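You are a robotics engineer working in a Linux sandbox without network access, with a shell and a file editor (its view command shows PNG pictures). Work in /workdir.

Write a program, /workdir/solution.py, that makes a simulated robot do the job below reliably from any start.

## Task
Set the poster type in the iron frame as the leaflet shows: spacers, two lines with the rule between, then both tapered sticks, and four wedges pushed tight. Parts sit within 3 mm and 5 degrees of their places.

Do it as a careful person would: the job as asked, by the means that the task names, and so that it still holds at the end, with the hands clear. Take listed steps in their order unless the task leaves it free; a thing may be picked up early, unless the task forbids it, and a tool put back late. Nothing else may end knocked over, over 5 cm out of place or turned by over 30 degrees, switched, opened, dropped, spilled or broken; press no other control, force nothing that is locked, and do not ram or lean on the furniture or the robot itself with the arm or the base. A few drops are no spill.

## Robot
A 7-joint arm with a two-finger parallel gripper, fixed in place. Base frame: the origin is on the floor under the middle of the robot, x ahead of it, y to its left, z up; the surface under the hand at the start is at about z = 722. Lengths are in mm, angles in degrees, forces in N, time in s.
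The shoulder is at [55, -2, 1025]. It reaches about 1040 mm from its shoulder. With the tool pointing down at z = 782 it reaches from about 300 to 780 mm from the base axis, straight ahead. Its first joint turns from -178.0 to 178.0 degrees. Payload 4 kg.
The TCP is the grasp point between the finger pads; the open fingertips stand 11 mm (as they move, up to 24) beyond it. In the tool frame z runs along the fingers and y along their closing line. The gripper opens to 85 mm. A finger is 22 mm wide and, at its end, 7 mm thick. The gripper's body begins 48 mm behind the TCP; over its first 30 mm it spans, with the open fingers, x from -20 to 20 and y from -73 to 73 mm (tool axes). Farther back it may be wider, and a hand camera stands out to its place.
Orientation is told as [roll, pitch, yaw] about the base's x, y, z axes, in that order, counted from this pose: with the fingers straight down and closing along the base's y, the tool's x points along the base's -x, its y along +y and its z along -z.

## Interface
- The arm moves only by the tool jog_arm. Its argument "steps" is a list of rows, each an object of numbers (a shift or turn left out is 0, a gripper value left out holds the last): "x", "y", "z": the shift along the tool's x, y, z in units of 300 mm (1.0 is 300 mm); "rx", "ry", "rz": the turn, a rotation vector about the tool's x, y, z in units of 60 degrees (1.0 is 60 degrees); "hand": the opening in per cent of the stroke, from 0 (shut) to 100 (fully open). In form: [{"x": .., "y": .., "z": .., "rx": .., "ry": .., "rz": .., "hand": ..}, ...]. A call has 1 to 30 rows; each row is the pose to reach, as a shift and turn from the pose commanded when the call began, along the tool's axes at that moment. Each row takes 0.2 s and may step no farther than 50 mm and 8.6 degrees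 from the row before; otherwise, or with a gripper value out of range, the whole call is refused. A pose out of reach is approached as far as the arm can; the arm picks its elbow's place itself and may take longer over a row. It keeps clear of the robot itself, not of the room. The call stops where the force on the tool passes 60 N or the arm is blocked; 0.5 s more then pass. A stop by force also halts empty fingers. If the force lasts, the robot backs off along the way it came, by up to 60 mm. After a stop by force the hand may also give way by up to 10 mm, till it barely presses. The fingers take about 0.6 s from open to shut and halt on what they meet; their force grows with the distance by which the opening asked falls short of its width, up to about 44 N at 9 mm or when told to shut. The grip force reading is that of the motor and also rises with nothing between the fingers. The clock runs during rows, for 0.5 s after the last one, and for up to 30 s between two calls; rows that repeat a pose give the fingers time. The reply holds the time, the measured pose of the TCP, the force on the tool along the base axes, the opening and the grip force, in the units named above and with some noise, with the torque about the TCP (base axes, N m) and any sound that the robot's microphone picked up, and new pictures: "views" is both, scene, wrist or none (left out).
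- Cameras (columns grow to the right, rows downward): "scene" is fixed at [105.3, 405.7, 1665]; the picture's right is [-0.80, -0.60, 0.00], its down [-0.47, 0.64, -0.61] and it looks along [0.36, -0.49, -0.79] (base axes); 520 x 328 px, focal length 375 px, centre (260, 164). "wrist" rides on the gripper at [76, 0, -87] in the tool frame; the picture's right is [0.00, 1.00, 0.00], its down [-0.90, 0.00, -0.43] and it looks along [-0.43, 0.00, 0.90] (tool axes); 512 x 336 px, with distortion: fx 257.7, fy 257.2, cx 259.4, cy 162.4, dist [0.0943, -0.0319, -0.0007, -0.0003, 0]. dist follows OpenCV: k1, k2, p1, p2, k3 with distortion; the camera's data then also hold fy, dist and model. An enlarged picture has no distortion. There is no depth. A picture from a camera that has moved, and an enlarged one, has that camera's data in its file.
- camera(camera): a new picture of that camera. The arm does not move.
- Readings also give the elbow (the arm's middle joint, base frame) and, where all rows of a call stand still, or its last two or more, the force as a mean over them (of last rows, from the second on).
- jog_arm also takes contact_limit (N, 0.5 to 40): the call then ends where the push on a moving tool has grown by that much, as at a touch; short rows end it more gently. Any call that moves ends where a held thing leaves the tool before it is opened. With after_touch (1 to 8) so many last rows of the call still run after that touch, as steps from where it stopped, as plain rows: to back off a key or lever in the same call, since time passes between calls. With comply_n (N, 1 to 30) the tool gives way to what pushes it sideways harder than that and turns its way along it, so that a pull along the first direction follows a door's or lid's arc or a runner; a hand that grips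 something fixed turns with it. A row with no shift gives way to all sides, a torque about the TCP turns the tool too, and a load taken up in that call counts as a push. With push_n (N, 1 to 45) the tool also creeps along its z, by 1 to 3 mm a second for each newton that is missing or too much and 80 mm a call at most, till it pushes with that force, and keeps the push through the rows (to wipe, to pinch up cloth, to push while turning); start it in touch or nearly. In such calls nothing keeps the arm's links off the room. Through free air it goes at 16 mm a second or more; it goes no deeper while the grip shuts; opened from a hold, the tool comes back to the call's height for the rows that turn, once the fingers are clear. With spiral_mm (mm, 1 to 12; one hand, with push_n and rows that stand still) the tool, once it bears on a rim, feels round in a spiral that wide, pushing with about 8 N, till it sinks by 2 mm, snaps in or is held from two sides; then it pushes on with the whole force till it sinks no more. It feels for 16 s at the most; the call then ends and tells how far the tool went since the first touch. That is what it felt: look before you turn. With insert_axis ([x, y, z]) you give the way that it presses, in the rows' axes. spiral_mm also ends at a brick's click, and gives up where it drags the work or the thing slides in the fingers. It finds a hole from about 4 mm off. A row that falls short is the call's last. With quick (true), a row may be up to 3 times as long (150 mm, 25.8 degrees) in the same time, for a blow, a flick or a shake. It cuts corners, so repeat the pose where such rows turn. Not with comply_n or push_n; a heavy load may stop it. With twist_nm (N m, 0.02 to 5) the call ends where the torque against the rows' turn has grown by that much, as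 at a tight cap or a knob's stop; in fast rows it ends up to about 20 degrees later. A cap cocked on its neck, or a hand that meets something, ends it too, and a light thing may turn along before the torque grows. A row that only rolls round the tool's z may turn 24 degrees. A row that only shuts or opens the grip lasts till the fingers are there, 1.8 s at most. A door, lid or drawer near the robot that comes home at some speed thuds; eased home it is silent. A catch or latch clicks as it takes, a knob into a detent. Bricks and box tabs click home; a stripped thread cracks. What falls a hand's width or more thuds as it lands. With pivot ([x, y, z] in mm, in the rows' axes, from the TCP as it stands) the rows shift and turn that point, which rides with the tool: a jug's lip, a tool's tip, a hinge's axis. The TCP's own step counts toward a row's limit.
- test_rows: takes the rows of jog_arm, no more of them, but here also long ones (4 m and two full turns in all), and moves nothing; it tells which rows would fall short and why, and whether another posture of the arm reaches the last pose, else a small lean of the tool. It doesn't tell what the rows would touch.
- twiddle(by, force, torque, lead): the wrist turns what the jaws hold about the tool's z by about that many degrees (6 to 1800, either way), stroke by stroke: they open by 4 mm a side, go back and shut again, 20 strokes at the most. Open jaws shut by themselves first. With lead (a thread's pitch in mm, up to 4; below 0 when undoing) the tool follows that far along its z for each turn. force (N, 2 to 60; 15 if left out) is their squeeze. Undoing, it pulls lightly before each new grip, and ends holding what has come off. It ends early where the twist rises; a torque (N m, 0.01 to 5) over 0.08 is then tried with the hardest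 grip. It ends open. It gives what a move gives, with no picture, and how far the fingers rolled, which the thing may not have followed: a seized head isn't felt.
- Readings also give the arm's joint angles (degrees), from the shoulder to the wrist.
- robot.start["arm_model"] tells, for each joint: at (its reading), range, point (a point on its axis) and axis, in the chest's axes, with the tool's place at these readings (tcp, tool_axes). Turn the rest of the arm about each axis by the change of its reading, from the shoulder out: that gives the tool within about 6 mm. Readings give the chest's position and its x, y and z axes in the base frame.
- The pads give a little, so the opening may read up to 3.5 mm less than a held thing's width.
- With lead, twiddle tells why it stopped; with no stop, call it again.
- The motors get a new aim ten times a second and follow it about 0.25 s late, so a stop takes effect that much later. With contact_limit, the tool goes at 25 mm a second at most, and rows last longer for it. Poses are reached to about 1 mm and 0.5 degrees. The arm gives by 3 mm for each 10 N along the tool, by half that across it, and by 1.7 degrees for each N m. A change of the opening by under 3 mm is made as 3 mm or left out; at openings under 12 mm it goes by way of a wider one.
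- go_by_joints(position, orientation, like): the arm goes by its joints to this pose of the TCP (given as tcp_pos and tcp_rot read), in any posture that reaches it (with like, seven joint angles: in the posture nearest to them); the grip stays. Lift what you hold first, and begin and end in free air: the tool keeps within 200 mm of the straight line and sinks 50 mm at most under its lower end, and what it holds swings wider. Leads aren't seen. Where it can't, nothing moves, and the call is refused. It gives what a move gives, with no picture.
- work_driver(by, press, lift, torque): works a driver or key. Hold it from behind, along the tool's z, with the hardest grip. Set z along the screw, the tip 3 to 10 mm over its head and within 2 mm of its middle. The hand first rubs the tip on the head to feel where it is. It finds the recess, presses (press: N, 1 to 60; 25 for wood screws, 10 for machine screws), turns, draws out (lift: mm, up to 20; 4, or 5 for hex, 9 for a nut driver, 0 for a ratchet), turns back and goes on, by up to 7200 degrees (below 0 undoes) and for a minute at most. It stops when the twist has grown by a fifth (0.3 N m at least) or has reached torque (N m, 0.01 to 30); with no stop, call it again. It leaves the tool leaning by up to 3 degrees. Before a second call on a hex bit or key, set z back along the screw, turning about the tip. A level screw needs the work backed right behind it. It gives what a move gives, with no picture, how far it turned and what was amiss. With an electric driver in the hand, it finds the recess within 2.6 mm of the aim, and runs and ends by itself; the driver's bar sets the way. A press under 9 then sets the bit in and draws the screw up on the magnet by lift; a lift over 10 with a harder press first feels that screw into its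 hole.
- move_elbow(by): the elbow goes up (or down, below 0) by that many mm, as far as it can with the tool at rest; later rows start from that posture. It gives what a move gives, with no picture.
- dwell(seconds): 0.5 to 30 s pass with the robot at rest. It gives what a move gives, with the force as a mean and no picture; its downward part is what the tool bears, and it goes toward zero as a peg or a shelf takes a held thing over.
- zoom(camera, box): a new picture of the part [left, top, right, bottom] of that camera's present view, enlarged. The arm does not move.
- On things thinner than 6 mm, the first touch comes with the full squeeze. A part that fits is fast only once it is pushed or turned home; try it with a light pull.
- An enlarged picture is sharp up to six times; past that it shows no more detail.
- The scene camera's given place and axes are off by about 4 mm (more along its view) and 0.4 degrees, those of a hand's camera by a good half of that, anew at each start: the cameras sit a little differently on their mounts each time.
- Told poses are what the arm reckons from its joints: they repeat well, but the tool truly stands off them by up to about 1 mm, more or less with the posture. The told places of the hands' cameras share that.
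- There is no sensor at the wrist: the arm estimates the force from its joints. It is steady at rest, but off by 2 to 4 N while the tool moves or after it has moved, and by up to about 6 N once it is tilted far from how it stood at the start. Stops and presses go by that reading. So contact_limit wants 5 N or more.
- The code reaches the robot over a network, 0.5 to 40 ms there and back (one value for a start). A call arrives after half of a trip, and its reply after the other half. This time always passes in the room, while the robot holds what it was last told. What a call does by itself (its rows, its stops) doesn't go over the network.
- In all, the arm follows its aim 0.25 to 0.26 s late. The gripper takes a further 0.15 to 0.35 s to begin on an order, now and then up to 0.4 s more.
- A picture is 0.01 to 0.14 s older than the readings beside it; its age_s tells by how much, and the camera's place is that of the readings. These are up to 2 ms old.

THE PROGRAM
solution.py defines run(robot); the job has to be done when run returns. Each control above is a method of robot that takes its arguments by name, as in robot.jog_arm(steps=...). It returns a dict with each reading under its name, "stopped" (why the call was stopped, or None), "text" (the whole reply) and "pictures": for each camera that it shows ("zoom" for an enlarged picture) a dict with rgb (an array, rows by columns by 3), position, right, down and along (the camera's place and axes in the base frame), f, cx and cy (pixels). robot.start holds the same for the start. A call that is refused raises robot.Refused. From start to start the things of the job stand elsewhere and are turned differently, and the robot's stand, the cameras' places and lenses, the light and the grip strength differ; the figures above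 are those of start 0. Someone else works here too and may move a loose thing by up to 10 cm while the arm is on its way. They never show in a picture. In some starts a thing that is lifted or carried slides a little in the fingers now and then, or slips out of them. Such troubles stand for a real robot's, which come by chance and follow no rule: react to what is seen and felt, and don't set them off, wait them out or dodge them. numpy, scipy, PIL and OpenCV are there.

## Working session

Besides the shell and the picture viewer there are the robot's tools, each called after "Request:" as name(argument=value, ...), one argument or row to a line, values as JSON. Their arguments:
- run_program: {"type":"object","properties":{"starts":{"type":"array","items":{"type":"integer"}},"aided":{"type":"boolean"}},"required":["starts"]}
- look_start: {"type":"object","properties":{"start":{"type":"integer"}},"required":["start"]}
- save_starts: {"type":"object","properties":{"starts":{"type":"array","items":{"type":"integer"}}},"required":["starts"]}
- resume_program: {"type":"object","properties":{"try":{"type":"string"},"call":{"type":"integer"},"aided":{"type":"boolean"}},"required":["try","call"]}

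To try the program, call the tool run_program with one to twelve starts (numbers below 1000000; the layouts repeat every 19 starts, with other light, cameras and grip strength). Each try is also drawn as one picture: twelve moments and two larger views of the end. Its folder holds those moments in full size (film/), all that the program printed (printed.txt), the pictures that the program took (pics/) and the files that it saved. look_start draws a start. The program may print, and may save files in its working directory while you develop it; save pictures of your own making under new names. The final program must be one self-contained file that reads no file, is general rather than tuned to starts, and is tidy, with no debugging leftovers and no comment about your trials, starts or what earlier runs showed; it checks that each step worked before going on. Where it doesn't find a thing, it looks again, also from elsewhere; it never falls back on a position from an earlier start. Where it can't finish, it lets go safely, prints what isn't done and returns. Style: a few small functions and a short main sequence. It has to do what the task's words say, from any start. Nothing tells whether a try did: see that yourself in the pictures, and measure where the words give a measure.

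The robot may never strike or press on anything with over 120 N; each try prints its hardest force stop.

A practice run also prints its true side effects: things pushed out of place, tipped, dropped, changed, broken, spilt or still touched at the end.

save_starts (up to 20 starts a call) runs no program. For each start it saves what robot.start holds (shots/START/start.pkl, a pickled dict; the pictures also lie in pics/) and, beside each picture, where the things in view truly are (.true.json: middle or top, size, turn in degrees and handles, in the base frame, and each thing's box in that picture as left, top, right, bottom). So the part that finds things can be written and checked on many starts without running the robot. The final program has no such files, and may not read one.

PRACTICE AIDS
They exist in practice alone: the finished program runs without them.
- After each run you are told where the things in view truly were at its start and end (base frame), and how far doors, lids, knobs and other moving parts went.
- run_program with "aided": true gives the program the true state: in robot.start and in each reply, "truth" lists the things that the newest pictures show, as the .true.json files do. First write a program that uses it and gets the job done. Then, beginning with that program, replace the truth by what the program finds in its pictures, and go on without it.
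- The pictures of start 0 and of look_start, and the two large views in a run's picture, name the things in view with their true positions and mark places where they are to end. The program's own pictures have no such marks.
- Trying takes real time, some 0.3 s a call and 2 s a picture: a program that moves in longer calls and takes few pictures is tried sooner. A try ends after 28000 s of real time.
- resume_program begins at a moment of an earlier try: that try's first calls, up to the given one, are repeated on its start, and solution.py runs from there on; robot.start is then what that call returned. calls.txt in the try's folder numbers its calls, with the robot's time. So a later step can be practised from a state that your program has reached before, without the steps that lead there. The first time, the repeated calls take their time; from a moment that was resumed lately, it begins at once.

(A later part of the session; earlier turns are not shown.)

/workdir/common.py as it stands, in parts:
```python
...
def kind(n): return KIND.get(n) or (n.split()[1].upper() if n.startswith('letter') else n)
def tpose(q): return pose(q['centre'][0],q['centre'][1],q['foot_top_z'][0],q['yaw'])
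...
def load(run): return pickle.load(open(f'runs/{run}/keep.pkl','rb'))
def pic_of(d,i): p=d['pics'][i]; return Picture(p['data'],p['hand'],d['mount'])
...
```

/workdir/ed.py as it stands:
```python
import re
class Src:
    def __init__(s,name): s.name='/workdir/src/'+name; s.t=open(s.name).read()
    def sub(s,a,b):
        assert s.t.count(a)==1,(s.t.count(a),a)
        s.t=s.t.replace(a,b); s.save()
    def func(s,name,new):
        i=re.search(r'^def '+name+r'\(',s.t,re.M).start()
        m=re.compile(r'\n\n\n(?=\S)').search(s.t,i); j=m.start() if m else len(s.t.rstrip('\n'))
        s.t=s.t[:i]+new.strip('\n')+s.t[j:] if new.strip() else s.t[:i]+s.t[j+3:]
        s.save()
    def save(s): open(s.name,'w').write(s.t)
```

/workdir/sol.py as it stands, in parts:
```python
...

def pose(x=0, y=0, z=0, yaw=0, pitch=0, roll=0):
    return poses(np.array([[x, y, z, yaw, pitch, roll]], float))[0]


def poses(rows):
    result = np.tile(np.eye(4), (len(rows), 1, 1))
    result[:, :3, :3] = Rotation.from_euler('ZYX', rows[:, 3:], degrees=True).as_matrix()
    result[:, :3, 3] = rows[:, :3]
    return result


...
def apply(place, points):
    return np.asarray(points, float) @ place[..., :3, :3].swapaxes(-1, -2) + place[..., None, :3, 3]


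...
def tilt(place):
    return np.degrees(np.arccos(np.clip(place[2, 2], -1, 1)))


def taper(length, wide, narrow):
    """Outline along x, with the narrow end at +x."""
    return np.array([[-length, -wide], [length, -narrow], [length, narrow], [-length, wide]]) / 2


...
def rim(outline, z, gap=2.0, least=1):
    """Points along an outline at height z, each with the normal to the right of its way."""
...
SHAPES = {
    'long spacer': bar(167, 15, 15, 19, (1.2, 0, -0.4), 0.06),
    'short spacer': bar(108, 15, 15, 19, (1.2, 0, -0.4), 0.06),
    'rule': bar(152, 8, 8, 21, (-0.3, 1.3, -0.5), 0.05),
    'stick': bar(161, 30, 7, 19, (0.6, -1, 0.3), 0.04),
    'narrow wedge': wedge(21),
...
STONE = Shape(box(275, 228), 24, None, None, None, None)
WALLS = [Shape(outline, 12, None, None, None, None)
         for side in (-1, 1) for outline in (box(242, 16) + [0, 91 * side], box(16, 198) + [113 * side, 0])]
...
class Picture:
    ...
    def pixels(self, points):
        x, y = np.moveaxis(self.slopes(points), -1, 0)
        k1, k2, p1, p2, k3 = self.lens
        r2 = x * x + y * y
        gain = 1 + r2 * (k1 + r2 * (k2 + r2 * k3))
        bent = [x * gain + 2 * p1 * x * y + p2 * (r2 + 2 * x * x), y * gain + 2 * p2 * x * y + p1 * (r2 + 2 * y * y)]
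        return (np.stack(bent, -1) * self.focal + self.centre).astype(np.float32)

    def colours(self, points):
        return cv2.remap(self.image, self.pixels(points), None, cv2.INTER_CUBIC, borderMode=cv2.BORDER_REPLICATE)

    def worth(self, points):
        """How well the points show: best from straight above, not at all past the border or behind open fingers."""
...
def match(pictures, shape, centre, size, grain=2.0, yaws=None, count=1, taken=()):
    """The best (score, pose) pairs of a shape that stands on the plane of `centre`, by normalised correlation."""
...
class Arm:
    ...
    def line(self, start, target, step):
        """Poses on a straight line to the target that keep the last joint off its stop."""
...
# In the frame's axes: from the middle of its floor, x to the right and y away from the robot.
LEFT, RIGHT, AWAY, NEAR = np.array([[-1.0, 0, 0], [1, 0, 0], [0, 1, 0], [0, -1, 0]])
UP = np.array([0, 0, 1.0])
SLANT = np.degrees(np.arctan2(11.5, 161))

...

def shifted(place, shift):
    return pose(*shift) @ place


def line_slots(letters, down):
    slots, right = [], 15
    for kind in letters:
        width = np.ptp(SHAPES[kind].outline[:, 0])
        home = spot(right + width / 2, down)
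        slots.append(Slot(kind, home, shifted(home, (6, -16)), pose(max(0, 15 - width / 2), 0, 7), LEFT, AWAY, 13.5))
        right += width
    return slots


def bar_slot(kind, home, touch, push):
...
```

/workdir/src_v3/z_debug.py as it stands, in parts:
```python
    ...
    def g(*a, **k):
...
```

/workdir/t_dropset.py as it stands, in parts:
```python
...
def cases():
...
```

View /workdir/v/a.png

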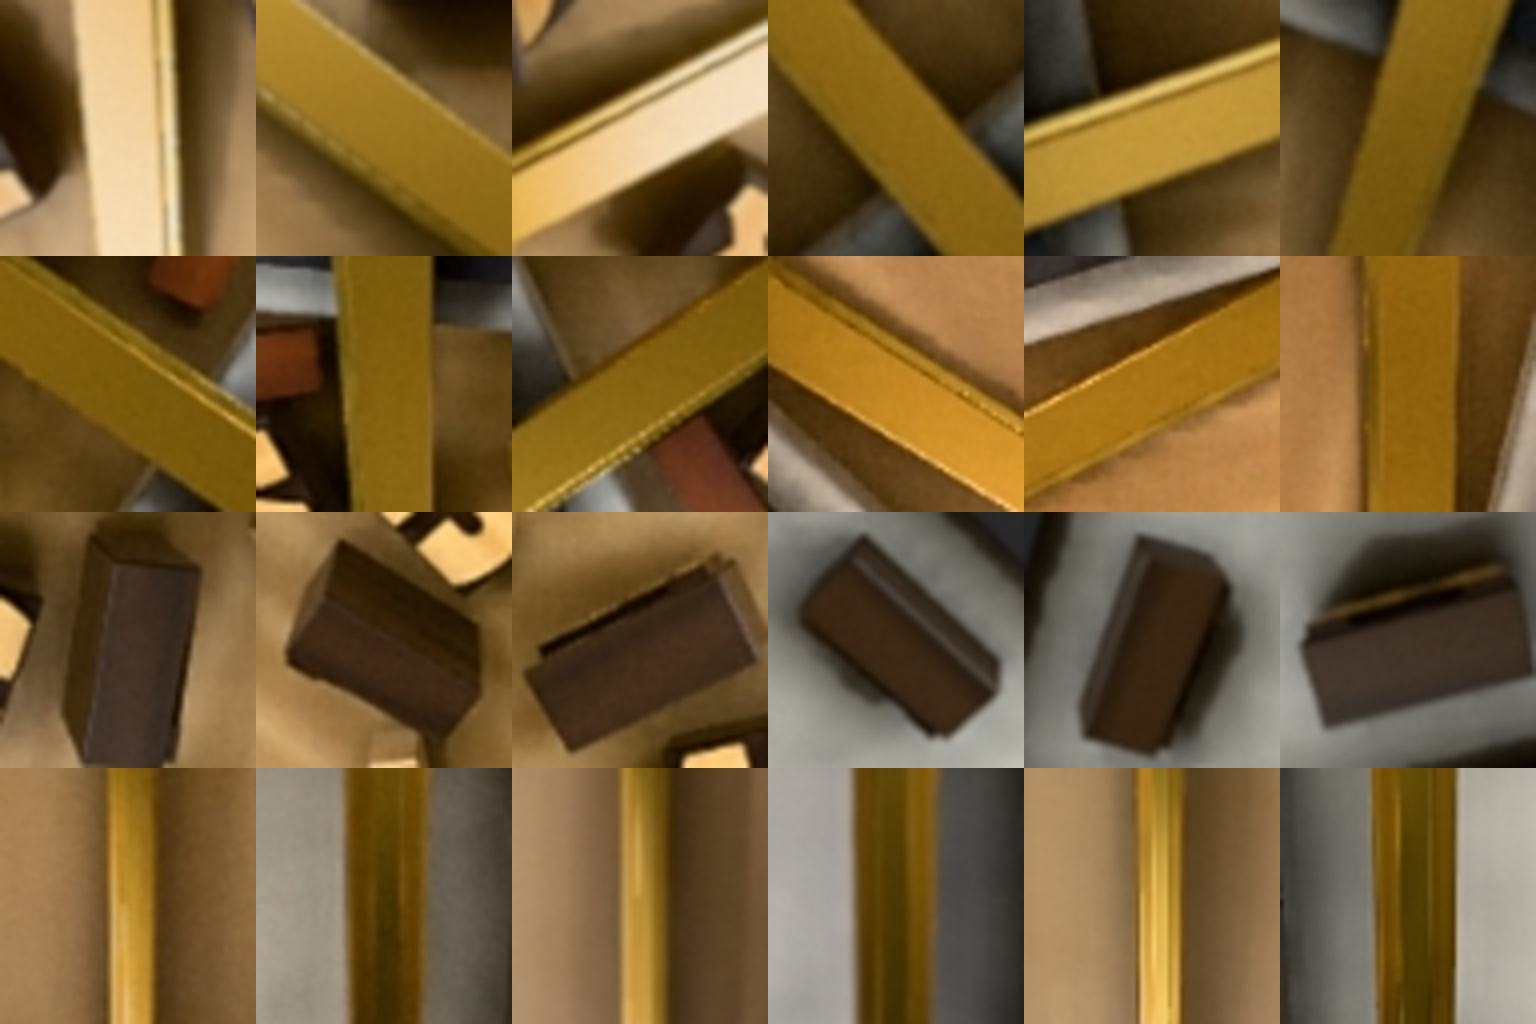

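```bash
cd /workdir && cat > x_search.py <<'E'
from sol import *
TINTS={'letter':(4.1,.25,.3),'spacer':(5.25,.2,.37),'rule':(4.6,.25,1.0),'stick':(4.4,.57,.55),'wedge':(5.2,.2,.7)}
MIX=np.array([[1/3,1,0],[1/3,-1,1],[1/3,0,-1]],np.float32)
def fam(k): return 'letter' if len(k)==1 else k.split()[-1]
def body(k): return 20 if len(k)==1 else 22 if k=='rule' else 19
def solid(k):
    o,h=SHAPES[k].outline,body(k)
    rows=[row+[0,0,up] for z,up in ((0,-1),(h,1)) for row in rim(o,z,22,3)]
    sides=[row[3:] for row in rim(o,0,1e3)]
    rows+=[[*c,z,*sides[i-1],*sides[i]] for i,c in enumerate(o) for z in np.linspace(0,h,4)[1:-1]]
    return np.array(rows,np.float32)
def rests(k):
    sh=SHAPES[k]; out=[]
    for f in np.unique(sh.faces.round(4),axis=0):
        R=np.eye(4); R[:3,:3]=Rotation.align_vectors([[0,0,-1]],[f[:3]])[0].as_matrix()
        R[:3,3]=-R[:3,:3]@[0,0,sh.height/2]*[1,1,0]-f[3]*UP
        out.append(R)
    return np.array(out)
class Ground:
    def __init__(s,things,near,table):
        s.o=near[:2]-250; x,y=np.meshgrid(*[np.arange(0,500,2.)]*2,indexing='ij'); P=np.dstack([x+s.o[0],y+s.o[1],0*x]); s.h=np.full(x.shape,table)
        for z in np.arange(1,70,2.)+table:
            pass
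        for sh,pl in things:
            n=sh.faces[:,:3]@pl[:3,:3].T; d=sh.faces[:,3]-n@pl[:3,3]
            nz=np.where(abs(n[:,2])<1e-3,1e-3,n[:,2]); z=-(P@n.T+d)/nz
            top,bot=z[...,nz>0].min(-1),z[...,nz<0].max(-1)
            s.h=np.where(top>bot,np.maximum(s.h,top),s.h)
        s.h=cv2.erode(s.h,np.ones((3,3)))
    def gap(s,pts):
        i=np.clip((pts[...,:2]-s.o)/2+.5,0,249).astype(int)
        return (pts[...,2]-s.h[i[...,0],i[...,1]]).min(-1)
P=dict(cap=1.0,wc=.5,ws=.5,k=15)
def maps(p,k):
    c=np.log(np.maximum(p.image,0)+20)@MIX
    like=np.exp(-.5*(((c-TINTS[fam(k)])/(.45,.14,.3))**2).sum(-1))
    if len(k)==1: pass
    return np.dstack([p.image,like]).astype(np.float32)
def look(p,m,pts):
    u=p.pixels(pts); sh=u.shape[:-1]
    return cv2.remap(m,u.reshape(len(u),-1,2),None,cv2.INTER_LINEAR,borderMode=cv2.BORDER_REPLICATE).reshape(*sh,-1)
def scores(views,k,places,reach):
    E=solid(k); pts,n1,n2=E[:,:3],E[:,3:6],E[:,6:]; tot=0; wt=0; places=places.astype(np.float32)
    for p,m in views:
        eye=((p.place[:3,3].astype(np.float32)-places[:,:3,3])[:,None]@places[:,:3,:3]); v=eye-pts; v/=np.linalg.norm(v,axis=-1,keepdims=True)
        a,b=(v*n1).sum(-1),(v*n2).sum(-1); h=np.hypot(a,b)
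        w=(a*b<0)*h; idx=np.argsort(-w,1)[:,:len(pts)//2+2]; g=lambda x:np.take_along_axis(x,idx,1)
        a,b,h,w=g(a),g(b),g(h),g(w); q=pts[idx]
        out=(n1[idx]*abs(b)[...,None]+n2[idx]*abs(a)[...,None])/h[...,None]
        W=lambda x:x@places[:,:3,:3].swapaxes(1,2)+places[:,None,:3,3]
        I,O=look(p,m,W(q-reach*out)),look(p,m,W(q+reach*out))
        c=np.sqrt(((I-O)[...,:3]**2).mean(-1)); c=c/(c+P['k'])
        s=c*(1-P['wc']+P['wc']*I[...,3])+P['ws']*(I-O)[...,3]
        seen=np.minimum(p.worth(W(q))*20,1)
        tot=tot+(s*w*seen).sum(1)/w.sum(1); wt=wt+(w*seen).sum(1)/w.sum(1)
    return tot/(wt+.5)
def marks(views,k,places,reach=1.0):
    sh=SHAPES[k]; E=sh.edges[sh.edges[:,6]>0]
    if not len(E): return np.zeros(len(places))
    tot=0
    for p,m in views:
        eye=((p.place[:3,3]-places[:,:3,3])[:,None]@places[:,:3,:3])[:,0]-[0,0,sh.height]; up=np.clip(eye[:,2]/np.linalg.norm(eye,axis=1)*3,0,1)
        c=(look(p,m,apply(places,E[:,:3]-reach*E[:,3:6]))-look(p,m,apply(places,E[:,:3]+reach*E[:,3:6])))[...,0]
        tot=tot+up*((c/(abs(c)+30)).mean(1)-.1)
    return tot/len(views)
def search(pictures,k,near,things,table,N=120000,truth=None,seed=0):
    rnd=np.random.default_rng(seed); views=[(p,maps(p,k)) for p in pictures]; G=Ground(things,near,table); E=solid(k)[:,:3]; mid=pose(z=body(k)/2); L=np.ptp(SHAPES[k].outline)
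    R=rests(k); R=R[R[:,2,3]+0*R[:,2,3]<60]
    rows=np.c_[near[:2]+rnd.normal(0,45 if truth is None else .5,(N,2)),np.zeros(N),rnd.uniform(0,360,N),np.zeros((N,2))]
    lean_=np.c_[np.zeros((N,3)),np.zeros(N),rnd.normal(0,20,(N,2))*(rnd.random((N,1))<.5)]
    pl=poses(rows)@poses(lean_)@poses(np.c_[np.zeros((N,3)),rnd.uniform(0,360,N),np.zeros((N,2))])@R[rnd.integers(len(R),size=N)]
    if truth is not None: pl[:,:3,3]+=truth-apply(pl,[[0,0,SHAPES[k].height/2]])[:,0]
    else: pl[:,2,3]-=G.gap(apply(pl,E))
    def total(pl,reach):
        out=[]
        for i in range(0,len(pl),10000):
            x=pl[i:i+10000]; s=scores(views,k,x,reach)
            s=s+.03*np.clip(G.gap(apply(x,E))+1,-10,0) if truth is None else s-.05*np.maximum(np.linalg.norm(apply(x,[[0,0,SHAPES[k].height/2]])[:,0]-truth,axis=1)-1.5,0)
            out.append(s)
        return np.concatenate(out)
    s=total(pl,4); keep=400
    for step in range(12):
        scale=.78**step; pl=pl[np.argsort(-s)[:keep]]; n=12000//keep
        d=rnd.normal(0,1,(keep*n,6))*scale*[3+L/40,3,3,400/L,400/L,10]*(rnd.random((keep*n,6))<.5); d[::n]=0
        tr=np.repeat(pl@mid,n,0)@poses(d)@np.linalg.inv(mid); s=total(tr,max(1.2,3.5*scale)).reshape(keep,n)
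        pl=tr.reshape(keep,n,4,4)[np.arange(keep),s.argmax(1)]; s=s.max(1); keep=max(10,int(keep*.7))
    return s,pl,views
E
cat > t_x1.py <<'E'
from t_dropset import *
from x_search import *
import multiprocessing as mp
cv2.setNumThreads(1)
C=cases()
def job(n):
    c=C[n]; q=c['q']
    if q is None or q['centre'][2]<700 or np.linalg.norm(q['centre'][:2]-c['pt'][:2])>150: return None
    ps=[pic_of(c['d'],i) for i in c['ids']]; t=np.array(q['centre'],float)
    s,pl,v=search(ps,c['kind'],t,[],722.,20000,t); P0=pl[s.argmax()]
    return s.max(),P0
if __name__=='__main__':
    with mp.Pool(2) as pool: R=pool.map(job,range(len(C)))
    pickle.dump(R,open('droptruth.pkl','wb'))
    for n,(c,r) in enumerate(zip(C,R)):
        if r: 
            z=apply(r[1],SHAPES[c['kind']].corners)[:,2]
            print(n,c['kind'][:6],len(c['ids']),'%.2f'%r[0],int(tilt(r[1])),c['q']['tilt'],int(z.max()-c['q']['foot_top_z'][1]),end=' | ')
E
export OMP_NUM_THREADS=1; time python t_x1.py
```

```text
0 L 3 0.47 2 0 2 | 1 stick 3 0.58 88 90 0 | 2 stick 3 0.61 21 20 0 | 3 long s 3 0.80 100 90 1 | 4 & 3 0.42 107 90 4 | 5 narrow 3 0.75 15 0 5 | 6 A 3 0.58 92 90 0 | 7 short  3 0.66 146 45 1 | 8 Y 3 0.59 85 90 1 | 9 wide w 3 0.82 177 0 0 | 10 rule 3 0.73 95 91 2 | 11 L 3 0.47 177 0 0 | 12 wide w 3 0.58 89 90 0 | 13 stick 3 0.62 76 94 -9 | 14 K 3 0.54 152 153 0 | 15 wide w 3 0.87 163 19 -1 | 16 long s 3 0.71 26 91 7 | 20 C 3 0.44 30 32 1 | 21 stick 3 0.63 22 20 1 | 22 rule 3 0.66 85 89 4 | 23 L 3 0.36 123 0 9 | 24 short  3 0.92 170 169 -1 | 25 N 3 0.45 174 180 2 | 26 K 3 0.44 98 90 1 | 27 C 3 0.63 96 90 0 | 28 rule 3 0.64 91 90 2 | 29 long s 3 0.92 90 90 1 | 30 stick 3 0.77 91 90 -1 | 31 wide w 3 0.73 126 52 0 | 32 Y 3 0.55 1 180 2 | 33 A 3 0.34 4 0 2 | 34 stick 3 0.63 21 22 0 | 35 stick 3 0.64 178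 0 0 | 36 narrow 3 0.71 177 180 0 | 37 N 3 0.43 36 36 1 | 38 & 3 0.51 163 11 1 | 40 I 3 0.65 4 90 3 | 41 wide w 3 0.73 5 0 3 | 42 A 3 0.39 39 33 4 | 43 wide w 3 0.81 10 3 1 | 44 rule 3 0.65 103 90 4 | 46 narrow 3 0.73 1 90 0 | 47 long s 3 0.89 160 22 0 | 54 C 3 0.50 91 90 0 | 55 wide w 3 0.67 9 0 5 | 56 A 3 0.58 93 90 1 | 57 L 3 0.46 0 0 0 | 58 stick 3 0.56 179 180 0 | 59 N 3 0.62 92 90 1 | 60 short  3 0.52 146 32 0 | 61 rule 3 0.44 85 88 2 | 62 Y 3 0.40 12 0 6 | 63 I 3 0.66 9 90 3 | 64 long s 3 0.64 4 0 2 | 65 stick 3 0.67 90 98 -11 | 
real	4m13.392s
user	7m9.955s
sys	0m34.261s
```

```bash
cd /workdir && python - <<'E'
s=open('x_search.py').read()
i=s.index('def scores('); j=s.index('def marks(')
s=s[:i]+'''_S={}
def scores(views,k,places,reach):
    if k not in _S: _S[k]=solid(k)
    E=_S[k]; pts,n1,n2=E[:,:3],E[:,3:6],E[:,6:]; tot=0; wt=0; places=places.astype(np.float32); RT=places[:,:3,:3].swapaxes(1,2)
    Q,N1,N2=pts@RT+places[:,None,:3,3],n1@RT,n2@RT
    for p,m in views:
        v=p.place[:3,3].astype(np.float32)-Q; v/=np.linalg.norm(v,axis=-1,keepdims=True)
        a,b=np.einsum('ijk,ijk->ij',v,N1),np.einsum('ijk,ijk->ij',v,N2); h=np.hypot(a,b)+1e-6
        out=(N2*a[...,None]-N1*b[...,None])*(reach*np.sign(a-b)/h)[...,None]
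        I,O=look(p,m,Q-out),look(p,m,Q+out); D=I-O
        c=np.sqrt(np.einsum('ijk,ijk->ij',D[...,:3],D[...,:3])/3); c=c/(c+P['k'])
        w=(a*b<0)*h; n=w.sum(1)
        s=w*(c*(1-P['wc']+P['wc']*I[...,3])+P['ws']*D[...,3])+P['cr']*h*(np.minimum(a,b)>0)*(c-.1)
        tot=tot+(s*I[...,4]).sum(1)/n; wt=wt+(w*I[...,4]).sum(1)/n
    return tot/(wt+.5)
'''+s[j:]
s=s.replace("P=dict(cap=1.0,wc=.5,ws=.5,k=15)","P=dict(wc=.5,ws=.25,k=30,cr=.5,wm=.6,flat=.03,N=60000)")
s=s.replace("    return np.dstack([p.image,like]).astype(np.float32)","""    y,x=np.mgrid[:336,:512]; pts=apply(p.place,np.dstack([(x-p.centre[0])/p.focal[0],(y-p.centre[1])/p.focal[1],1+0*x])*100)
    seen=np.minimum(p.worth(pts)*300,1); seen[:2]=seen[-2:]=seen[:,:2]=seen[:,-2:]=0
    return np.dstack([p.image,like,seen]).astype(np.float32)""")
s=s.replace("""    return cv2.remap(m,u.reshape(len(u),-1,2),None,cv2.INTER_LINEAR,borderMode=cv2.BORDER_REPLICATE).reshape(*sh,-1)""","""    return cv2.remap(m,u,None,cv2.INTER_LINEAR,borderMode=cv2.BORDER_REPLICATE)""")
i=s.index('def search(')
s=s[:i]+'''def turns(k):
    """poses about the body's middle that leave the body about the same"""
    size=np.r_[np.ptp(SHAPES[k].outline,axis=0),body(k)]; out=[]
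    for R in Rotation.create_group('O').as_matrix():
        if np.abs(abs(R)@size-size).max()<5: T=np.eye(4); T[:3,:3]=R; out.append(T)
    return np.array(out)
def search(pictures,k,near,things,table,truth=None,seed=0,sd=45):
    N=P['N']; rnd=np.random.default_rng(seed); views=[(p,maps(p,k)) for p in pictures]; G=Ground(things,near,table); E=solid(k)[:,:3]; mid=pose(z=body(k)/2); L=np.ptp(SHAPES[k].outline)
    R=rests(k); R=R[R[:,2,3]<60]; up=R[:,2,:3]; T=turns(k)
    if truth is not None: N=20000
    rows=np.c_[near[:2]+rnd.normal(0,sd,(N,2)),np.zeros(N),rnd.uniform(0,360,N),rnd.normal(0,20,(N,2))*(rnd.random((N,1))<.5)]
    pl=poses(rows)@poses(np.c_[np.zeros((N,3)),rnd.uniform(0,360,N),np.zeros((N,2))])@R[rnd.integers(len(R),size=N)]
    H=SHAPES[k].height+2*(k=='rule')
    if truth is not None: pl[:,:3,3]+=near-apply(pl,[[0,0,H/2]])[:,0]
    else: pl[:,2,3]-=G.gap(apply(pl,E))
    def total(pl,reach,fine):
        out=[]
        for i in range(0,len(pl),4000):
            x=pl[i:i+4000]; s=scores(views,k,x,reach)
            if fine: s=s+P['wm']*marks(views,k,x,reach)
            if truth is None: s=s+.03*np.clip(G.gap(apply(x,E))+1,-10,0)-P['flat']*np.minimum(np.degrees(np.arccos(np.minimum((x[:,2,:3]@up.T).max(1),1)))/5,1)
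            else:
                s=s-.05*np.maximum(np.linalg.norm(apply(x,[[0,0,H/2]])[:,0]-near,axis=1)-1.5,0)-.01*np.maximum(abs(np.degrees(np.arccos(np.clip(x[:,2,2],-1,1)))-truth['tilt'])-.7,0)
                s=s-.02*np.maximum(abs(apply(x,SHAPES[k].corners)[...,2].max(1)-truth['foot_top_z'][1])-1,0)
            out.append(s)
        return np.concatenate(out)
    s=total(pl,4,False); keep=400
    for step in range(12):
        scale=.78**step; pl=pl[np.argsort(-s)[:keep]]; n=(8000 if step<5 else 3000)//keep
        d=rnd.normal(0,1,(keep*n,6))*scale*[3+L/40,3,3,400/L,400/L,10]*(rnd.random((keep*n,6))<.5); d[::n]=0
        tr=np.repeat(pl@mid,n,0)@poses(d)
        if step>=5:
            alt=rnd.random(len(tr))<.3; alt[::n]=False; tr[alt]=tr[alt]@T[rnd.integers(len(T),size=alt.sum())]
        tr=tr@np.linalg.inv(mid)
        if truth is None:
            fl=np.nonzero(rnd.random(len(tr))<.3)[0]; fl=fl[fl%n>0]; x=tr[fl]; u=x[:,:3,:3]@up[(x[:,2,:3]@up.T).argmax(1)][...,None]
            c=apply(x,[[0,0,body(k)/2]])[:,0]; x[:,:3,:3]=Rotation.from_rotvec(np.cross(u[...,0],UP)).as_matrix()@x[:,:3,:3]; x[:,:3,3]+=c-apply(x,[[0,0,body(k)/2]])[:,0]; x[:,2,3]-=G.gap(apply(x,E)); tr[fl]=x
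        s=total(tr,max(1.1,3.5*scale),step>=5).reshape(keep,n)
        pl=tr.reshape(keep,n,4,4)[np.arange(keep),s.argmax(1)]; s=s.max(1); keep=max(6,int(keep*.6))
    return s.max(),pl[s.argmax()]
'''
open('x_search.py','w').write(s)
s=open('t_x1.py').read()
s=s.replace("s,pl,v=search(ps,c['kind'],t,[],722.,20000,t); P0=pl[s.argmax()]\n    return s.max(),P0","return search(ps,c['kind'],t,[],722.,q)")
open('t_x1.py','w').write(s)
E
export OMP_NUM_THREADS=1; time python t_x1.py
```

```text
0 L 3 0.77 1 0 0 | 1 stick 3 0.37 91 90 0 | 2 stick 3 0.44 20 20 0 | 3 long s 3 0.66 89 90 0 | 4 & 3 0.52 89 90 0 | 5 narrow 3 1.03 0 0 0 | 6 A 3 0.43 90 90 0 | 7 short  3 0.58 45 45 1 | 8 Y 3 0.41 89 90 0 | 9 wide w 3 1.09 2 0 0 | 10 rule 3 0.54 91 91 0 | 11 L 3 0.75 0 0 0 | 12 wide w 3 0.53 89 90 0 | 13 stick 3 0.35 94 94 0 | 14 K 3 0.43 152 153 0 | 15 wide w 3 1.08 19 19 0 | 16 long s 3 0.63 91 91 0 | 20 C 3 0.69 31 32 0 | 21 stick 3 0.41 20 20 0 | 22 rule 3 0.51 89 89 0 | 23 L 3 0.70 0 0 0 | 24 short  3 0.74 169 169 0 | 25 N 3 0.33 179 180 0 | 26 K 3 0.34 89 90 0 | 27 C 3 0.46 91 90 0 | 28 rule 3 0.49 90 90 0 | 29 long s 3 0.81 90 90 0 | 30 stick 3 0.54 90 90 0 | 31 wide w 3 1.05 52 52 0 | 32 Y 3 0.41 179 180 0 | 33 A 3 0.68 0 0 0 | 34 stick 3 0.42 22 22 0 | 35 stick 3 0.47 0 0 0 | 36 narrow 3 0.60 179 180 0 | 37 N 3 0.73 35 36 0 | 38 & 3 0.80 10 11 0 | 40 I 3 0.50 90 90 1 | 41 wide w 3 0.97 0 0 0 | 42 A 3 0.67 32 33 1 | 43 wide w 3 1.09 2 3 0 | 44 rule 3 0.48 90 90 0 | 46 narrow 3 0.65 89 90 0 | 47 long s 3 0.74 21 22 0 | 54 C 3 0.33 90 90 0 | 55 wide w 3 0.94 0 0 0 | 56 A 3 0.42 90 90 0 | 57 L 3 0.77 0 0 0 | 58 stick 3 0.37 179 180 0 | 59 N 3 0.43 92 90 1 | 60 short  3 0.44 32 32 0 | 61 rule 3 0.38 87 88 0 | 62 Y 3 0.66 0 0 0 | 63 I 3 0.45 89 90 0 | 64 long s 3 0.55 0 0 0 | 65 stick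 3 0.41 98 98 -1 | 
real	1m42.727s
user	2m58.299s
sys	0m12.537s
```

```bash
cd /workdir && cat > t_x2.py <<'E'
from t_dropset import *
from x_search import *
import x_search, multiprocessing as mp
cv2.setNumThreads(1)
C=cases(); REF=pickle.load(open('droptruth.pkl','rb'))
def things_of(n):
    c=C[n]; d=c['d']; F=d['frame']; things=[(STONE,F@pose(z=-24))]+[(w,F) for w in WALLS]; seen=[np.array(c['q']['centre'])]
    for i in c['ids']:
        for q in d['pics'][i]['truth']:
            k=kind(q['name']); t=np.array(q['centre'])
            if k not in SHAPES or any(np.linalg.norm(t-s)<3 for s in seen): continue
            seen.append(t)
            if q['tilt']<4: things.append((SHAPES[k],tpose(q))); continue
            for m in range(len(C)):
                if C[m]['run']==c['run'] and REF[m] and C[m]['kind']==k and np.linalg.norm(C[m]['q']['centre']-t)<6: things.append((SHAPES[k],REF[m][1])); break
    return things
def error(k,a,b):
    A,B=apply(a,SHAPES[k].corners),apply(b,SHAPES[k].corners); D=np.linalg.norm(A[:,None]-B,axis=-1)
    return max(D.min(0).max(),D.min(1).max()), (len(k)==1 or 'wedge' in k) and a[:3,2]@b[:3,2]<.8
def job(n):
    c=C[n]
    if REF[n] is None: return None
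    ps=[pic_of(c['d'],i) for i in c['ids']]
    s,pl=search(ps,c['kind'],c['pt'],things_of(n),722.)
    return s,pl,*error(c['kind'],pl,REF[n][1])
if __name__=='__main__':
    for spec in sys.argv[1:] or ['']:
        old=dict(P); P.update(eval(f'dict({spec})')); t=time.time()
        with mp.Pool(2) as pool: R=pool.map(job,range(len(C)),1)
        P.update(old); pickle.dump(R,open('dropres.pkl','wb'))
        print(spec,'time',int(time.time()-t),'median',np.median([r[2] for r in R if r]).round(1),'bad:',*[f"{n}:{C[n]['kind'][:6]}({r[0]:.2f}/{REF[n][0]:.2f} e{r[2]:.0f}{'F' if r[3] else ''})" for n,r in enumerate(R) if r and (r[2]>4.5 or r[3])])
E
export OMP_NUM_THREADS=1; time python t_x2.py "" 
```

```text
 time 140 median 0.8 bad: 7:short (0.54/0.58 e12) 13:stick(0.38/0.35 e10) 16:long s(0.55/0.63 e8) 20:C(0.35/0.69 e25F) 42:A(0.29/0.67 e24F) 60:short (0.42/0.44 e151) 61:rule(0.32/0.38 e18) 63:I(0.48/0.45 e5F) 65:stick(0.48/0.41 e11)
real	2m21.415s
user	4m29.127s
sys	0m5.321s
```

```bash
cd /workdir && python - <<'E'
s=open('x_search.py').read()
s=s.replace("E=sh.edges[sh.edges[:,6]>0]","E=sh.edges[sh.edges[:,6]>0][::3 if len(k)==1 else 1]")
s=s.replace("if fine: s=s+","if fine or P['early']: s=s+").replace("N=60000)","N=60000,early=1,seed=0,two=0,keep=400,wide=8000)")
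s=s.replace("keep=400\n","keep=P['keep']\n").replace("(8000 if step<5","(P['wide'] if step<5")
s=s.replace("    H=SHAPES[k].height+2","""    if P['seed']:
        S=np.array([f[1] for z in (5,30) for p in pictures for f in match([p],SHAPES[k],pose(*near[:2],table+z),(260,260),count=2)]); M=N//6
        pl[:M]=S[rnd.integers(len(S),size=M)]@mid@poses(rnd.normal(0,1,(M,6))*[3,3,0,4,20,20])@np.linalg.inv(mid)
    H=SHAPES[k].height+2""")
open('x_search.py','w').write(s)
s=open('t_x2.py').read()
s=s.replace("    return s,pl,*error","    if P['two']: s,pl=max((s,pl),search(ps,c['kind'],apply(pl,[[0,0,10]])[0],things_of(n),722.,seed=1,sd=P['two']),key=lambda f:f[0])\n    return s,pl,*error")
open('t_x2.py','w').write(s)
E
export OMP_NUM_THREADS=1; time python t_x2.py "" "two=12" 
```

```text
 time 163 median 0.9 bad: 6:A(0.45/0.43 e64F) 7:short (0.54/0.58 e12) 13:stick(0.38/0.35 e10) 16:long s(0.55/0.63 e8) 26:K(0.35/0.34 e135F) 42:A(0.30/0.67 e21) 60:short (0.42/0.44 e151) 61:rule(0.32/0.38 e18) 63:I(0.48/0.45 e5F) 65:stick(0.48/0.41 e11)
two=12 time 319 median 0.9 bad: 6:A(0.45/0.43 e64F) 7:short (0.54/0.58 e12) 13:stick(0.39/0.35 e11) 26:K(0.35/0.34 e135F) 60:short (0.45/0.44 e148) 63:I(0.48/0.45 e5F) 65:stick(0.49/0.41 e11)
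real	8m3.648s
user	15m25.649s
sys	0m15.421s
```

```bash
cd /workdir && export OMP_NUM_THREADS=1; time python t_x2.py "seed=1" "keep=1500,wide=24000" 
```

```text
seed=1 time 235 median 0.9 bad: 6:A(0.45/0.43 e64F) 7:short (0.54/0.58 e12) 10:rule(0.45/0.54 e10) 13:stick(0.39/0.35 e12) 14:K(0.35/0.43 e14) 16:long s(0.59/0.63 e6) 26:K(0.35/0.34 e135F) 46:narrow(0.81/0.65 e91F) 60:short (0.44/0.44 e148) 61:rule(0.32/0.38 e20) 63:I(0.48/0.45 e5F) 65:stick(0.47/0.41 e13)
keep=1500,wide=24000 time 243 median 0.9 bad: 2:stick(0.29/0.44 e37) 6:A(0.45/0.43 e64F) 7:short (0.54/0.58 e12) 13:stick(0.38/0.35 e10) 16:long s(0.55/0.63 e7) 26:K(0.35/0.34 e135F) 34:stick(0.36/0.42 e5) 42:A(0.31/0.67 e21F) 61:rule(0.32/0.38 e18) 63:I(0.48/0.45 e5F) 65:stick(0.48/0.41 e10)
real	7m59.605s
user	15m21.326s
sys	0m11.292s
```

```bash
cd /workdir && cat > t_x3.py <<'E'
from t_x2 import *
R=pickle.load(open('dropres.pkl','rb')); rows=[]
def wire(im,p,k,pl,col,off,sc):
    u=(p.pixels(apply(pl,SHAPES[k].corners))+.5-off)*sc
    for i in range(4):
        for a,b in ((i,(i+1)%4),(4+i,4+(i+1)%4),(i,i+4)): cv2.line(im,tuple(np.int32(u[a])),tuple(np.int32(u[b])),col,1)
for n in map(int,sys.argv[1:]):
    c=C[n]; ims=[]
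    for i in c['ids']:
        p=pic_of(c['d'],i); u=np.clip(p.pixels((np.array(c['q']['centre'],float)+R[n][1][:3,3])/2).astype(int),0,[511,335]); im=cv2.copyMakeBorder(c['d']['pics'][i]['data']['rgb'],130,130,130,130,0)
        im=cv2.resize(im[u[1]+30:u[1]+230,u[0]+30:u[0]+230],(260,260),interpolation=cv2.INTER_CUBIC)
        wire(im,p,c['kind'],REF[n][1],(0,255,0),u-100,1.3); wire(im,p,c['kind'],R[n][1],(0,255,255),u-100,1.3); cv2.putText(im,str(n),(2,12),0,.45,(255,255,0),1); ims.append(im)
    rows.append(np.hstack(ims))
if len(rows)%2: rows.append(0*rows[0])
cv2.imwrite('v/a.png',np.vstack([np.hstack(rows[i:i+2]) for i in range(0,len(rows),2)])[...,::-1])
E
python t_x3.py 6 7 13 26 61 65
```

```text
(no output)
```

View /workdir/v/a.png

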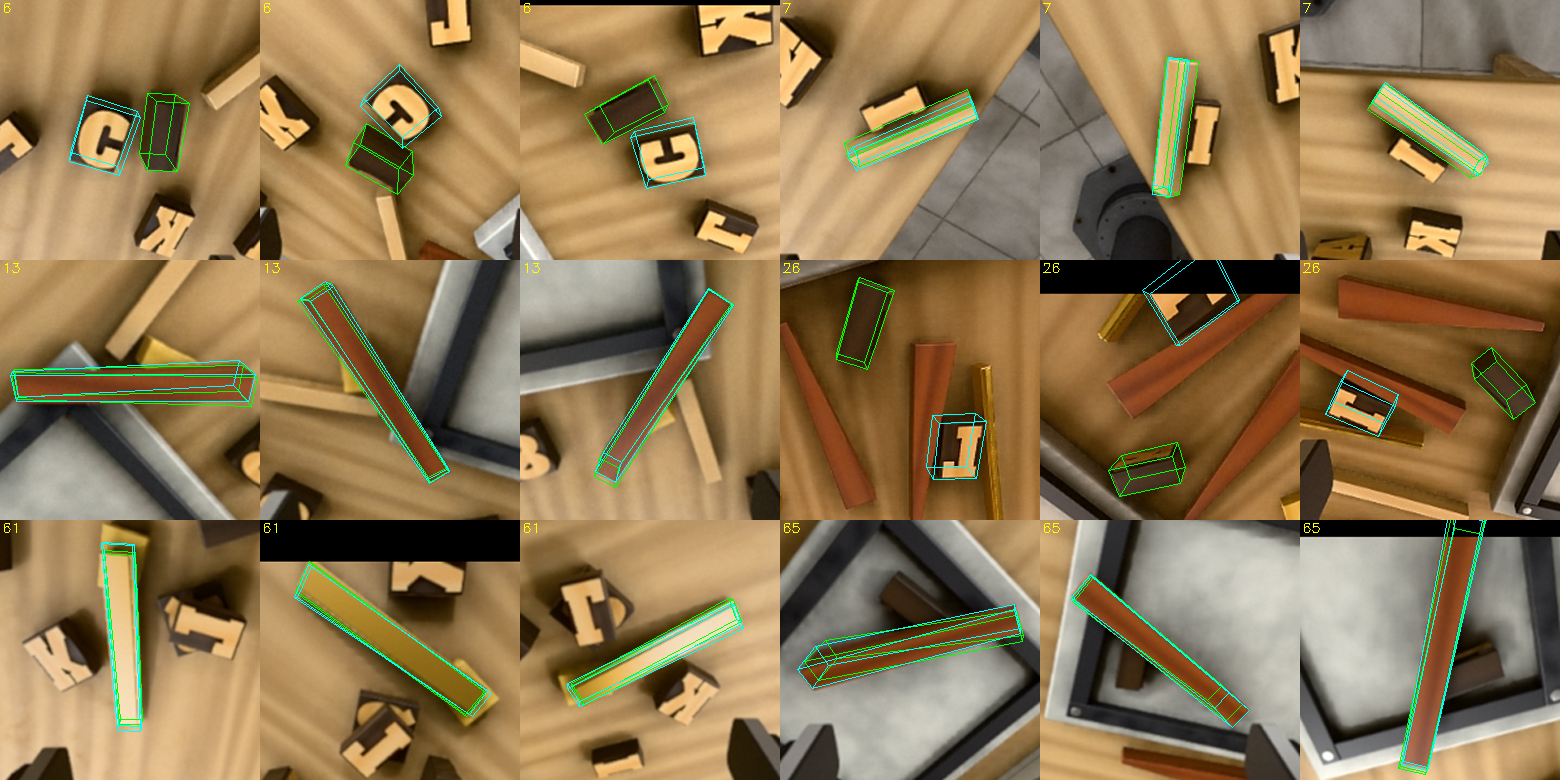

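```bash
cd /workdir && python - <<'E'
from ed import *
g=Src('b_geometry.py')
g.sub('''def taper(''','''def shifted(place, shift):
    return pose(*shift) @ place


def apart(first, second):
    return np.linalg.norm(first[:3, 3] - second[:3, 3])


def slope(places):
    """How far a pose is from lying flat on any of its six sides."""
    return np.degrees(np.arccos(np.minimum(abs(places[..., 2, :3]).max(-1), 1)))


def taper(''')
g.sub('''def pose(x=0''','''LEFT, RIGHT, AWAY, NEAR, UP = np.array([[-1.0, 0, 0], [1, 0, 0], [0, 1, 0], [0, -1, 0], [0, 0, 1]])
QUARTER_TURNS = np.tile(np.eye(4), (24, 1, 1))
QUARTER_TURNS[:, :3, :3] = Rotation.create_group('O').as_matrix().round()


def pose(x=0''')
g.sub('LEFT, RIGHT, AWAY, NEAR, UP = np.array([[-1.0, 0, 0], [1, 0, 0], [0, 1, 0], [0, -1, 0], [0, 0, 1]])','LEFT, AWAY, UP = np.diag([-1.0, 1, 1])')
p=Src('f_plan.py')
p.sub('''LEFT, RIGHT, AWAY, NEAR = np.array([[-1.0, 0, 0], [1, 0, 0], [0, 1, 0], [0, -1, 0]])
UP = np.array([0, 0, 1.0])
''','')
p.func('shifted','')
E
cat > src/d_z_search.py <<'E'


# ---------------------------------------------------------------- seeing a part that has fallen

# Mean log colour, red against green and green against blue.
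TINT_MIX = np.array([[1 / 3, 1, 0], [1 / 3, -1, 1], [1 / 3, 0, -1]], np.float32)
TINTS = {'spacer': (5.25, 0.2, 0.37), 'rule': (4.6, 0.25, 1.0), 'stick': (4.4, 0.57, 0.55), 'wedge': (5.2, 0.2, 0.7)}
DARK_WOOD = (4.1, 0.25, 0.3)
RANDOM = np.random.default_rng(0)


class Solid:
    """A part's body, about its middle: points on its edges, each with the normals of the two faces that meet there."""

    def __init__(self, kind):
        shape = SHAPES[kind]
        height = 20 if len(kind) == 1 else 22 if kind == 'rule' else shape.height
        sides = [row[3:] for row in rim(shape.outline, 0, 1e3)]
        edges = [row + [0, 0, up] for up in (-1, 1) for row in rim(shape.outline, up * height / 2, 22, 3)]
        edges += [[*corner, up * height / 6, *sides[i - 1], *sides[i]] for i, corner in enumerate(shape.outline) for up in (-1, 1)]
        self.edges, self.foot = np.array(edges), pose(z=-height / 2)
        self.size = np.ptp(self.edges[:, :3], axis=0)
        self.marks = shape.edges[shape.edges[:, 6] > 0][::3 if len(kind) == 1 else 1, :6] - [0, 0, height / 2, 0, 0, 0]
        self.tint = np.float32(TINTS.get(kind.split()[-1], DARK_WOOD))

    def likeness(self, colours):
        offsets = (np.log(np.maximum(colours, 0) + 20) @ TINT_MIX - self.tint) / np.float32([0.45, 0.14, 0.3])
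        return np.exp(-0.5 * (offsets ** 2).sum(-1))


SOLIDS = {kind: Solid(kind) for kind in SHAPES}


class Ground:
    """The heights of the table and of the things on it, around a pose on the table."""

    def __init__(self, centre, things):
        self.corner = centre[:3, 3] - [300, 300, 0]
        cells = self.corner + np.moveaxis(np.mgrid[:600:2, :600:2, :1], 0, -1)[:, :, 0]
        heights = np.zeros((300, 300))
        for shape, place in things:
            rise = shape.faces[:, :3] @ place[2, :3] + 1e-6
            levels = -(apply(np.linalg.inv(place), cells) @ shape.faces[:, :3].T + shape.faces[:, 3]) / rise
            top, bottom = levels[..., rise > 0].min(-1), levels[..., rise < 0].max(-1)
            heights = np.maximum(heights, top * (top > bottom))
        self.heights = cv2.erode(heights, np.ones((3, 3))) + centre[2, 3]

    def gap(self, solid, places):
        """How far a part hangs over the ground in each of the poses; under 0 where it would be sunk into it."""
        points = apply(places, solid.edges[:, :3])
        x, y, _ = np.moveaxis(np.clip((points - self.corner) / 2 + 0.5, 0, 299).astype(int), -1, 0)
        return (points[..., 2] - self.heights[x, y]).min(-1)

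    def lay(self, solid, places, flat):
        """The poses brought down to the ground; those marked `flat` are levelled first."""
        axes = abs(places[:, 2, :3]).argmax(1)
        ups = places[np.arange(len(places)), :3, axes]
        turns = np.cross(ups * np.sign(ups[:, 2:]), UP) * flat
        places[:, :3, :3] = Rotation.from_rotvec(turns).as_matrix() @ places[:, :3, :3]
        places[:, 2, 3] -= self.gap(solid, places)
        return places


def contour_scores(picture, solid, places, reach):
    """For each pose: how well the part's edges show, in its colour, and what share of its contour is in view."""
    points = apply(places, solid.edges[:, :3])
    sight = picture.place[:3, 3] - points
    sight /= np.linalg.norm(sight, axis=-1, keepdims=True)
    first, second = (solid.edges[:, i:i + 3] @ places[:, :3, :3].swapaxes(1, 2) for i in (3, 6))
    a, b = (sight * first).sum(-1), (sight * second).sum(-1)
    length = np.hypot(a, b) + 1e-6
    outward = (second * a[..., None] - first * b[..., None]) * (reach * np.sign(a - b) / length)[..., None]
    inner, outer = picture.colours(points - outward), picture.colours(points + outward)
    step, like = np.sqrt(((inner - outer) ** 2).mean(-1)), solid.likeness(inner)
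    contrast = step / (step + 30)
    contour, crease = length * (a * b < 0), length * (np.minimum(a, b) > 0)
    scores = contour * (contrast * (1 + like) / 2 + (like - solid.likeness(outer)) / 4) + crease * (contrast - 0.1) / 2
    seen = np.minimum(100 * picture.worth(points), 1) / contour.sum(1, keepdims=True)
    return (scores * seen).sum(1), (contour * seen).sum(1)


def mark_scores(picture, solid, places, reach):
    """For each pose: how well the letter or the arrow shows, where it faces the camera."""
    if not len(solid.marks):
        return 0
    sight = picture.place[:3, 3] - places[:, :3, 3]
    facing = np.clip(3 * (sight * places[:, :3, 2]).sum(1) / np.linalg.norm(sight, axis=1) - 0.15, 0, 1)
    inner, outer = (picture.colours(apply(places, solid.marks[:, :3] + way * solid.marks[:, 3:])) for way in (-reach, reach))
    step = (inner - outer)[..., 0]
    return facing * ((step / (abs(step) + 30)).mean(1) - 0.1)


def pose_scores(pictures, solid, ground, places, reach):
    if len(places) > 4000:
        return np.concatenate([pose_scores(pictures, solid, ground, half, reach) for half in np.array_split(places, 2)])
    contours, seen = np.sum([contour_scores(picture, solid, places, reach) for picture in pictures], 0)
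    marks = sum(mark_scores(picture, solid, places, reach) for picture in pictures)
    unlikely = 0.04 * np.maximum(-1 - ground.gap(solid, places), 0) + 0.006 * np.minimum(slope(places), 5)
    return (contours + 0.7 * marks) / (seen + 0.5) - unlikely


def offspring(solid, ground, places, count, scale):
    """For each pose, itself and count - 1 others near it; some laid flat, some turned onto another side."""
    length, total = solid.size.max(), len(places) * count
    steps = RANDOM.normal(0, scale, (total, 6)) * [3 + length / 40, 3, 3, 400 / length, 400 / length, 10]
    trials = np.repeat(places, count, 0) @ poses(steps * (RANDOM.random((total, 6)) < 0.5))
    twins = QUARTER_TURNS[np.ptp(abs(QUARTER_TURNS[:, :3, :3]) @ solid.size - solid.size, axis=1) < 10]
    turned, flat = RANDOM.random((2, total)) < 0.3
    trials[turned] = trials[turned] @ RANDOM.choice(twins, turned.sum())
    trials[flat] = ground.lay(solid, trials[flat], True)
    trials[::count] = places
    return trials


def search(pictures, kind, guess, doubt, ground):
    """Score and pose of a part that lies anyhow, about `doubt` from the guess."""
    solid, count = SOLIDS[kind], 60000
    middle = guess @ np.linalg.inv(solid.foot)
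    pictures = sorted(pictures, key=lambda picture: -picture.worth(middle[:3, 3]))[:5]
    rows = np.c_[middle[:3, 3] + doubt * RANDOM.standard_t(4, (count, 3)), RANDOM.uniform(0, 360, count),
                 RANDOM.normal(0, 20, (count, 2)) * (RANDOM.random((count, 1)) < 0.5)]
    places = np.r_[ground.lay(solid, poses(rows) @ RANDOM.choice(QUARTER_TURNS, count), False),
                   offspring(solid, ground, middle[None], 3000, 2)]
    scores = pose_scores(pictures, solid, ground, places, 4)
    for step, scale in enumerate(0.78 ** np.arange(12)):
        kept = max(6, int(400 * 0.6 ** step))
        count = (8000 if step < 5 else 3000) // kept
        trials = offspring(solid, ground, places[np.argsort(-scores)[:kept]], count, scale)
        scores = pose_scores(pictures, solid, ground, trials, max(1.0, 3.5 * scale)).reshape(kept, count)
        places, scores = trials[count * np.arange(kept) + scores.argmax(1)], scores.max(1)
    best = places[scores.argmax()]
    if best[2, 2] < 0 and not len(solid.marks):
        best = best @ pose(roll=180)
    return scores.max(), best @ solid.foot
E
./build.sh; cat > t_x4.py <<'E'
from t_x2 import *
import sol
def job(n):
    c=C[n]
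    if REF[n] is None: return None
    ps=[pic_of(c['d'],i) for i in c['ids']]; g=pose(*c['pt'][:2],722); G=sol.Ground(g,things_of(n))
    s,pl=sol.search(ps,c['kind'],g,35,G); e1=error(c['kind'],pl,REF[n][1])[0]
    s,pl=sol.search(ps,c['kind'],pl,8,G)
    return s,pl,*error(c['kind'],pl,REF[n][1]),e1
if __name__=='__main__':
    t=time.time()
    with mp.Pool(2) as pool: R=pool.map(job,range(len(C)),1)
    pickle.dump(R,open('dropres.pkl','wb'))
    print('time',int(time.time()-t),'median',np.median([r[2] for r in R if r]).round(1),'bad:',*[f"{n}:{C[n]['kind'][:6]}({r[0]:.2f} e{r[4]:.0f}>{r[2]:.0f}{'F' if r[3] else ''})" for n,r in enumerate(R) if r and (r[2]>4.5 or r[3] or r[4]>20)])
    print(np.sort([r[0] for r in R if r]))
E
export OMP_NUM_THREADS=1; (python t_x4.py > x4.out 2>&1 &) ; sleep 2; cat x4.out
```

```text
(no output)
```

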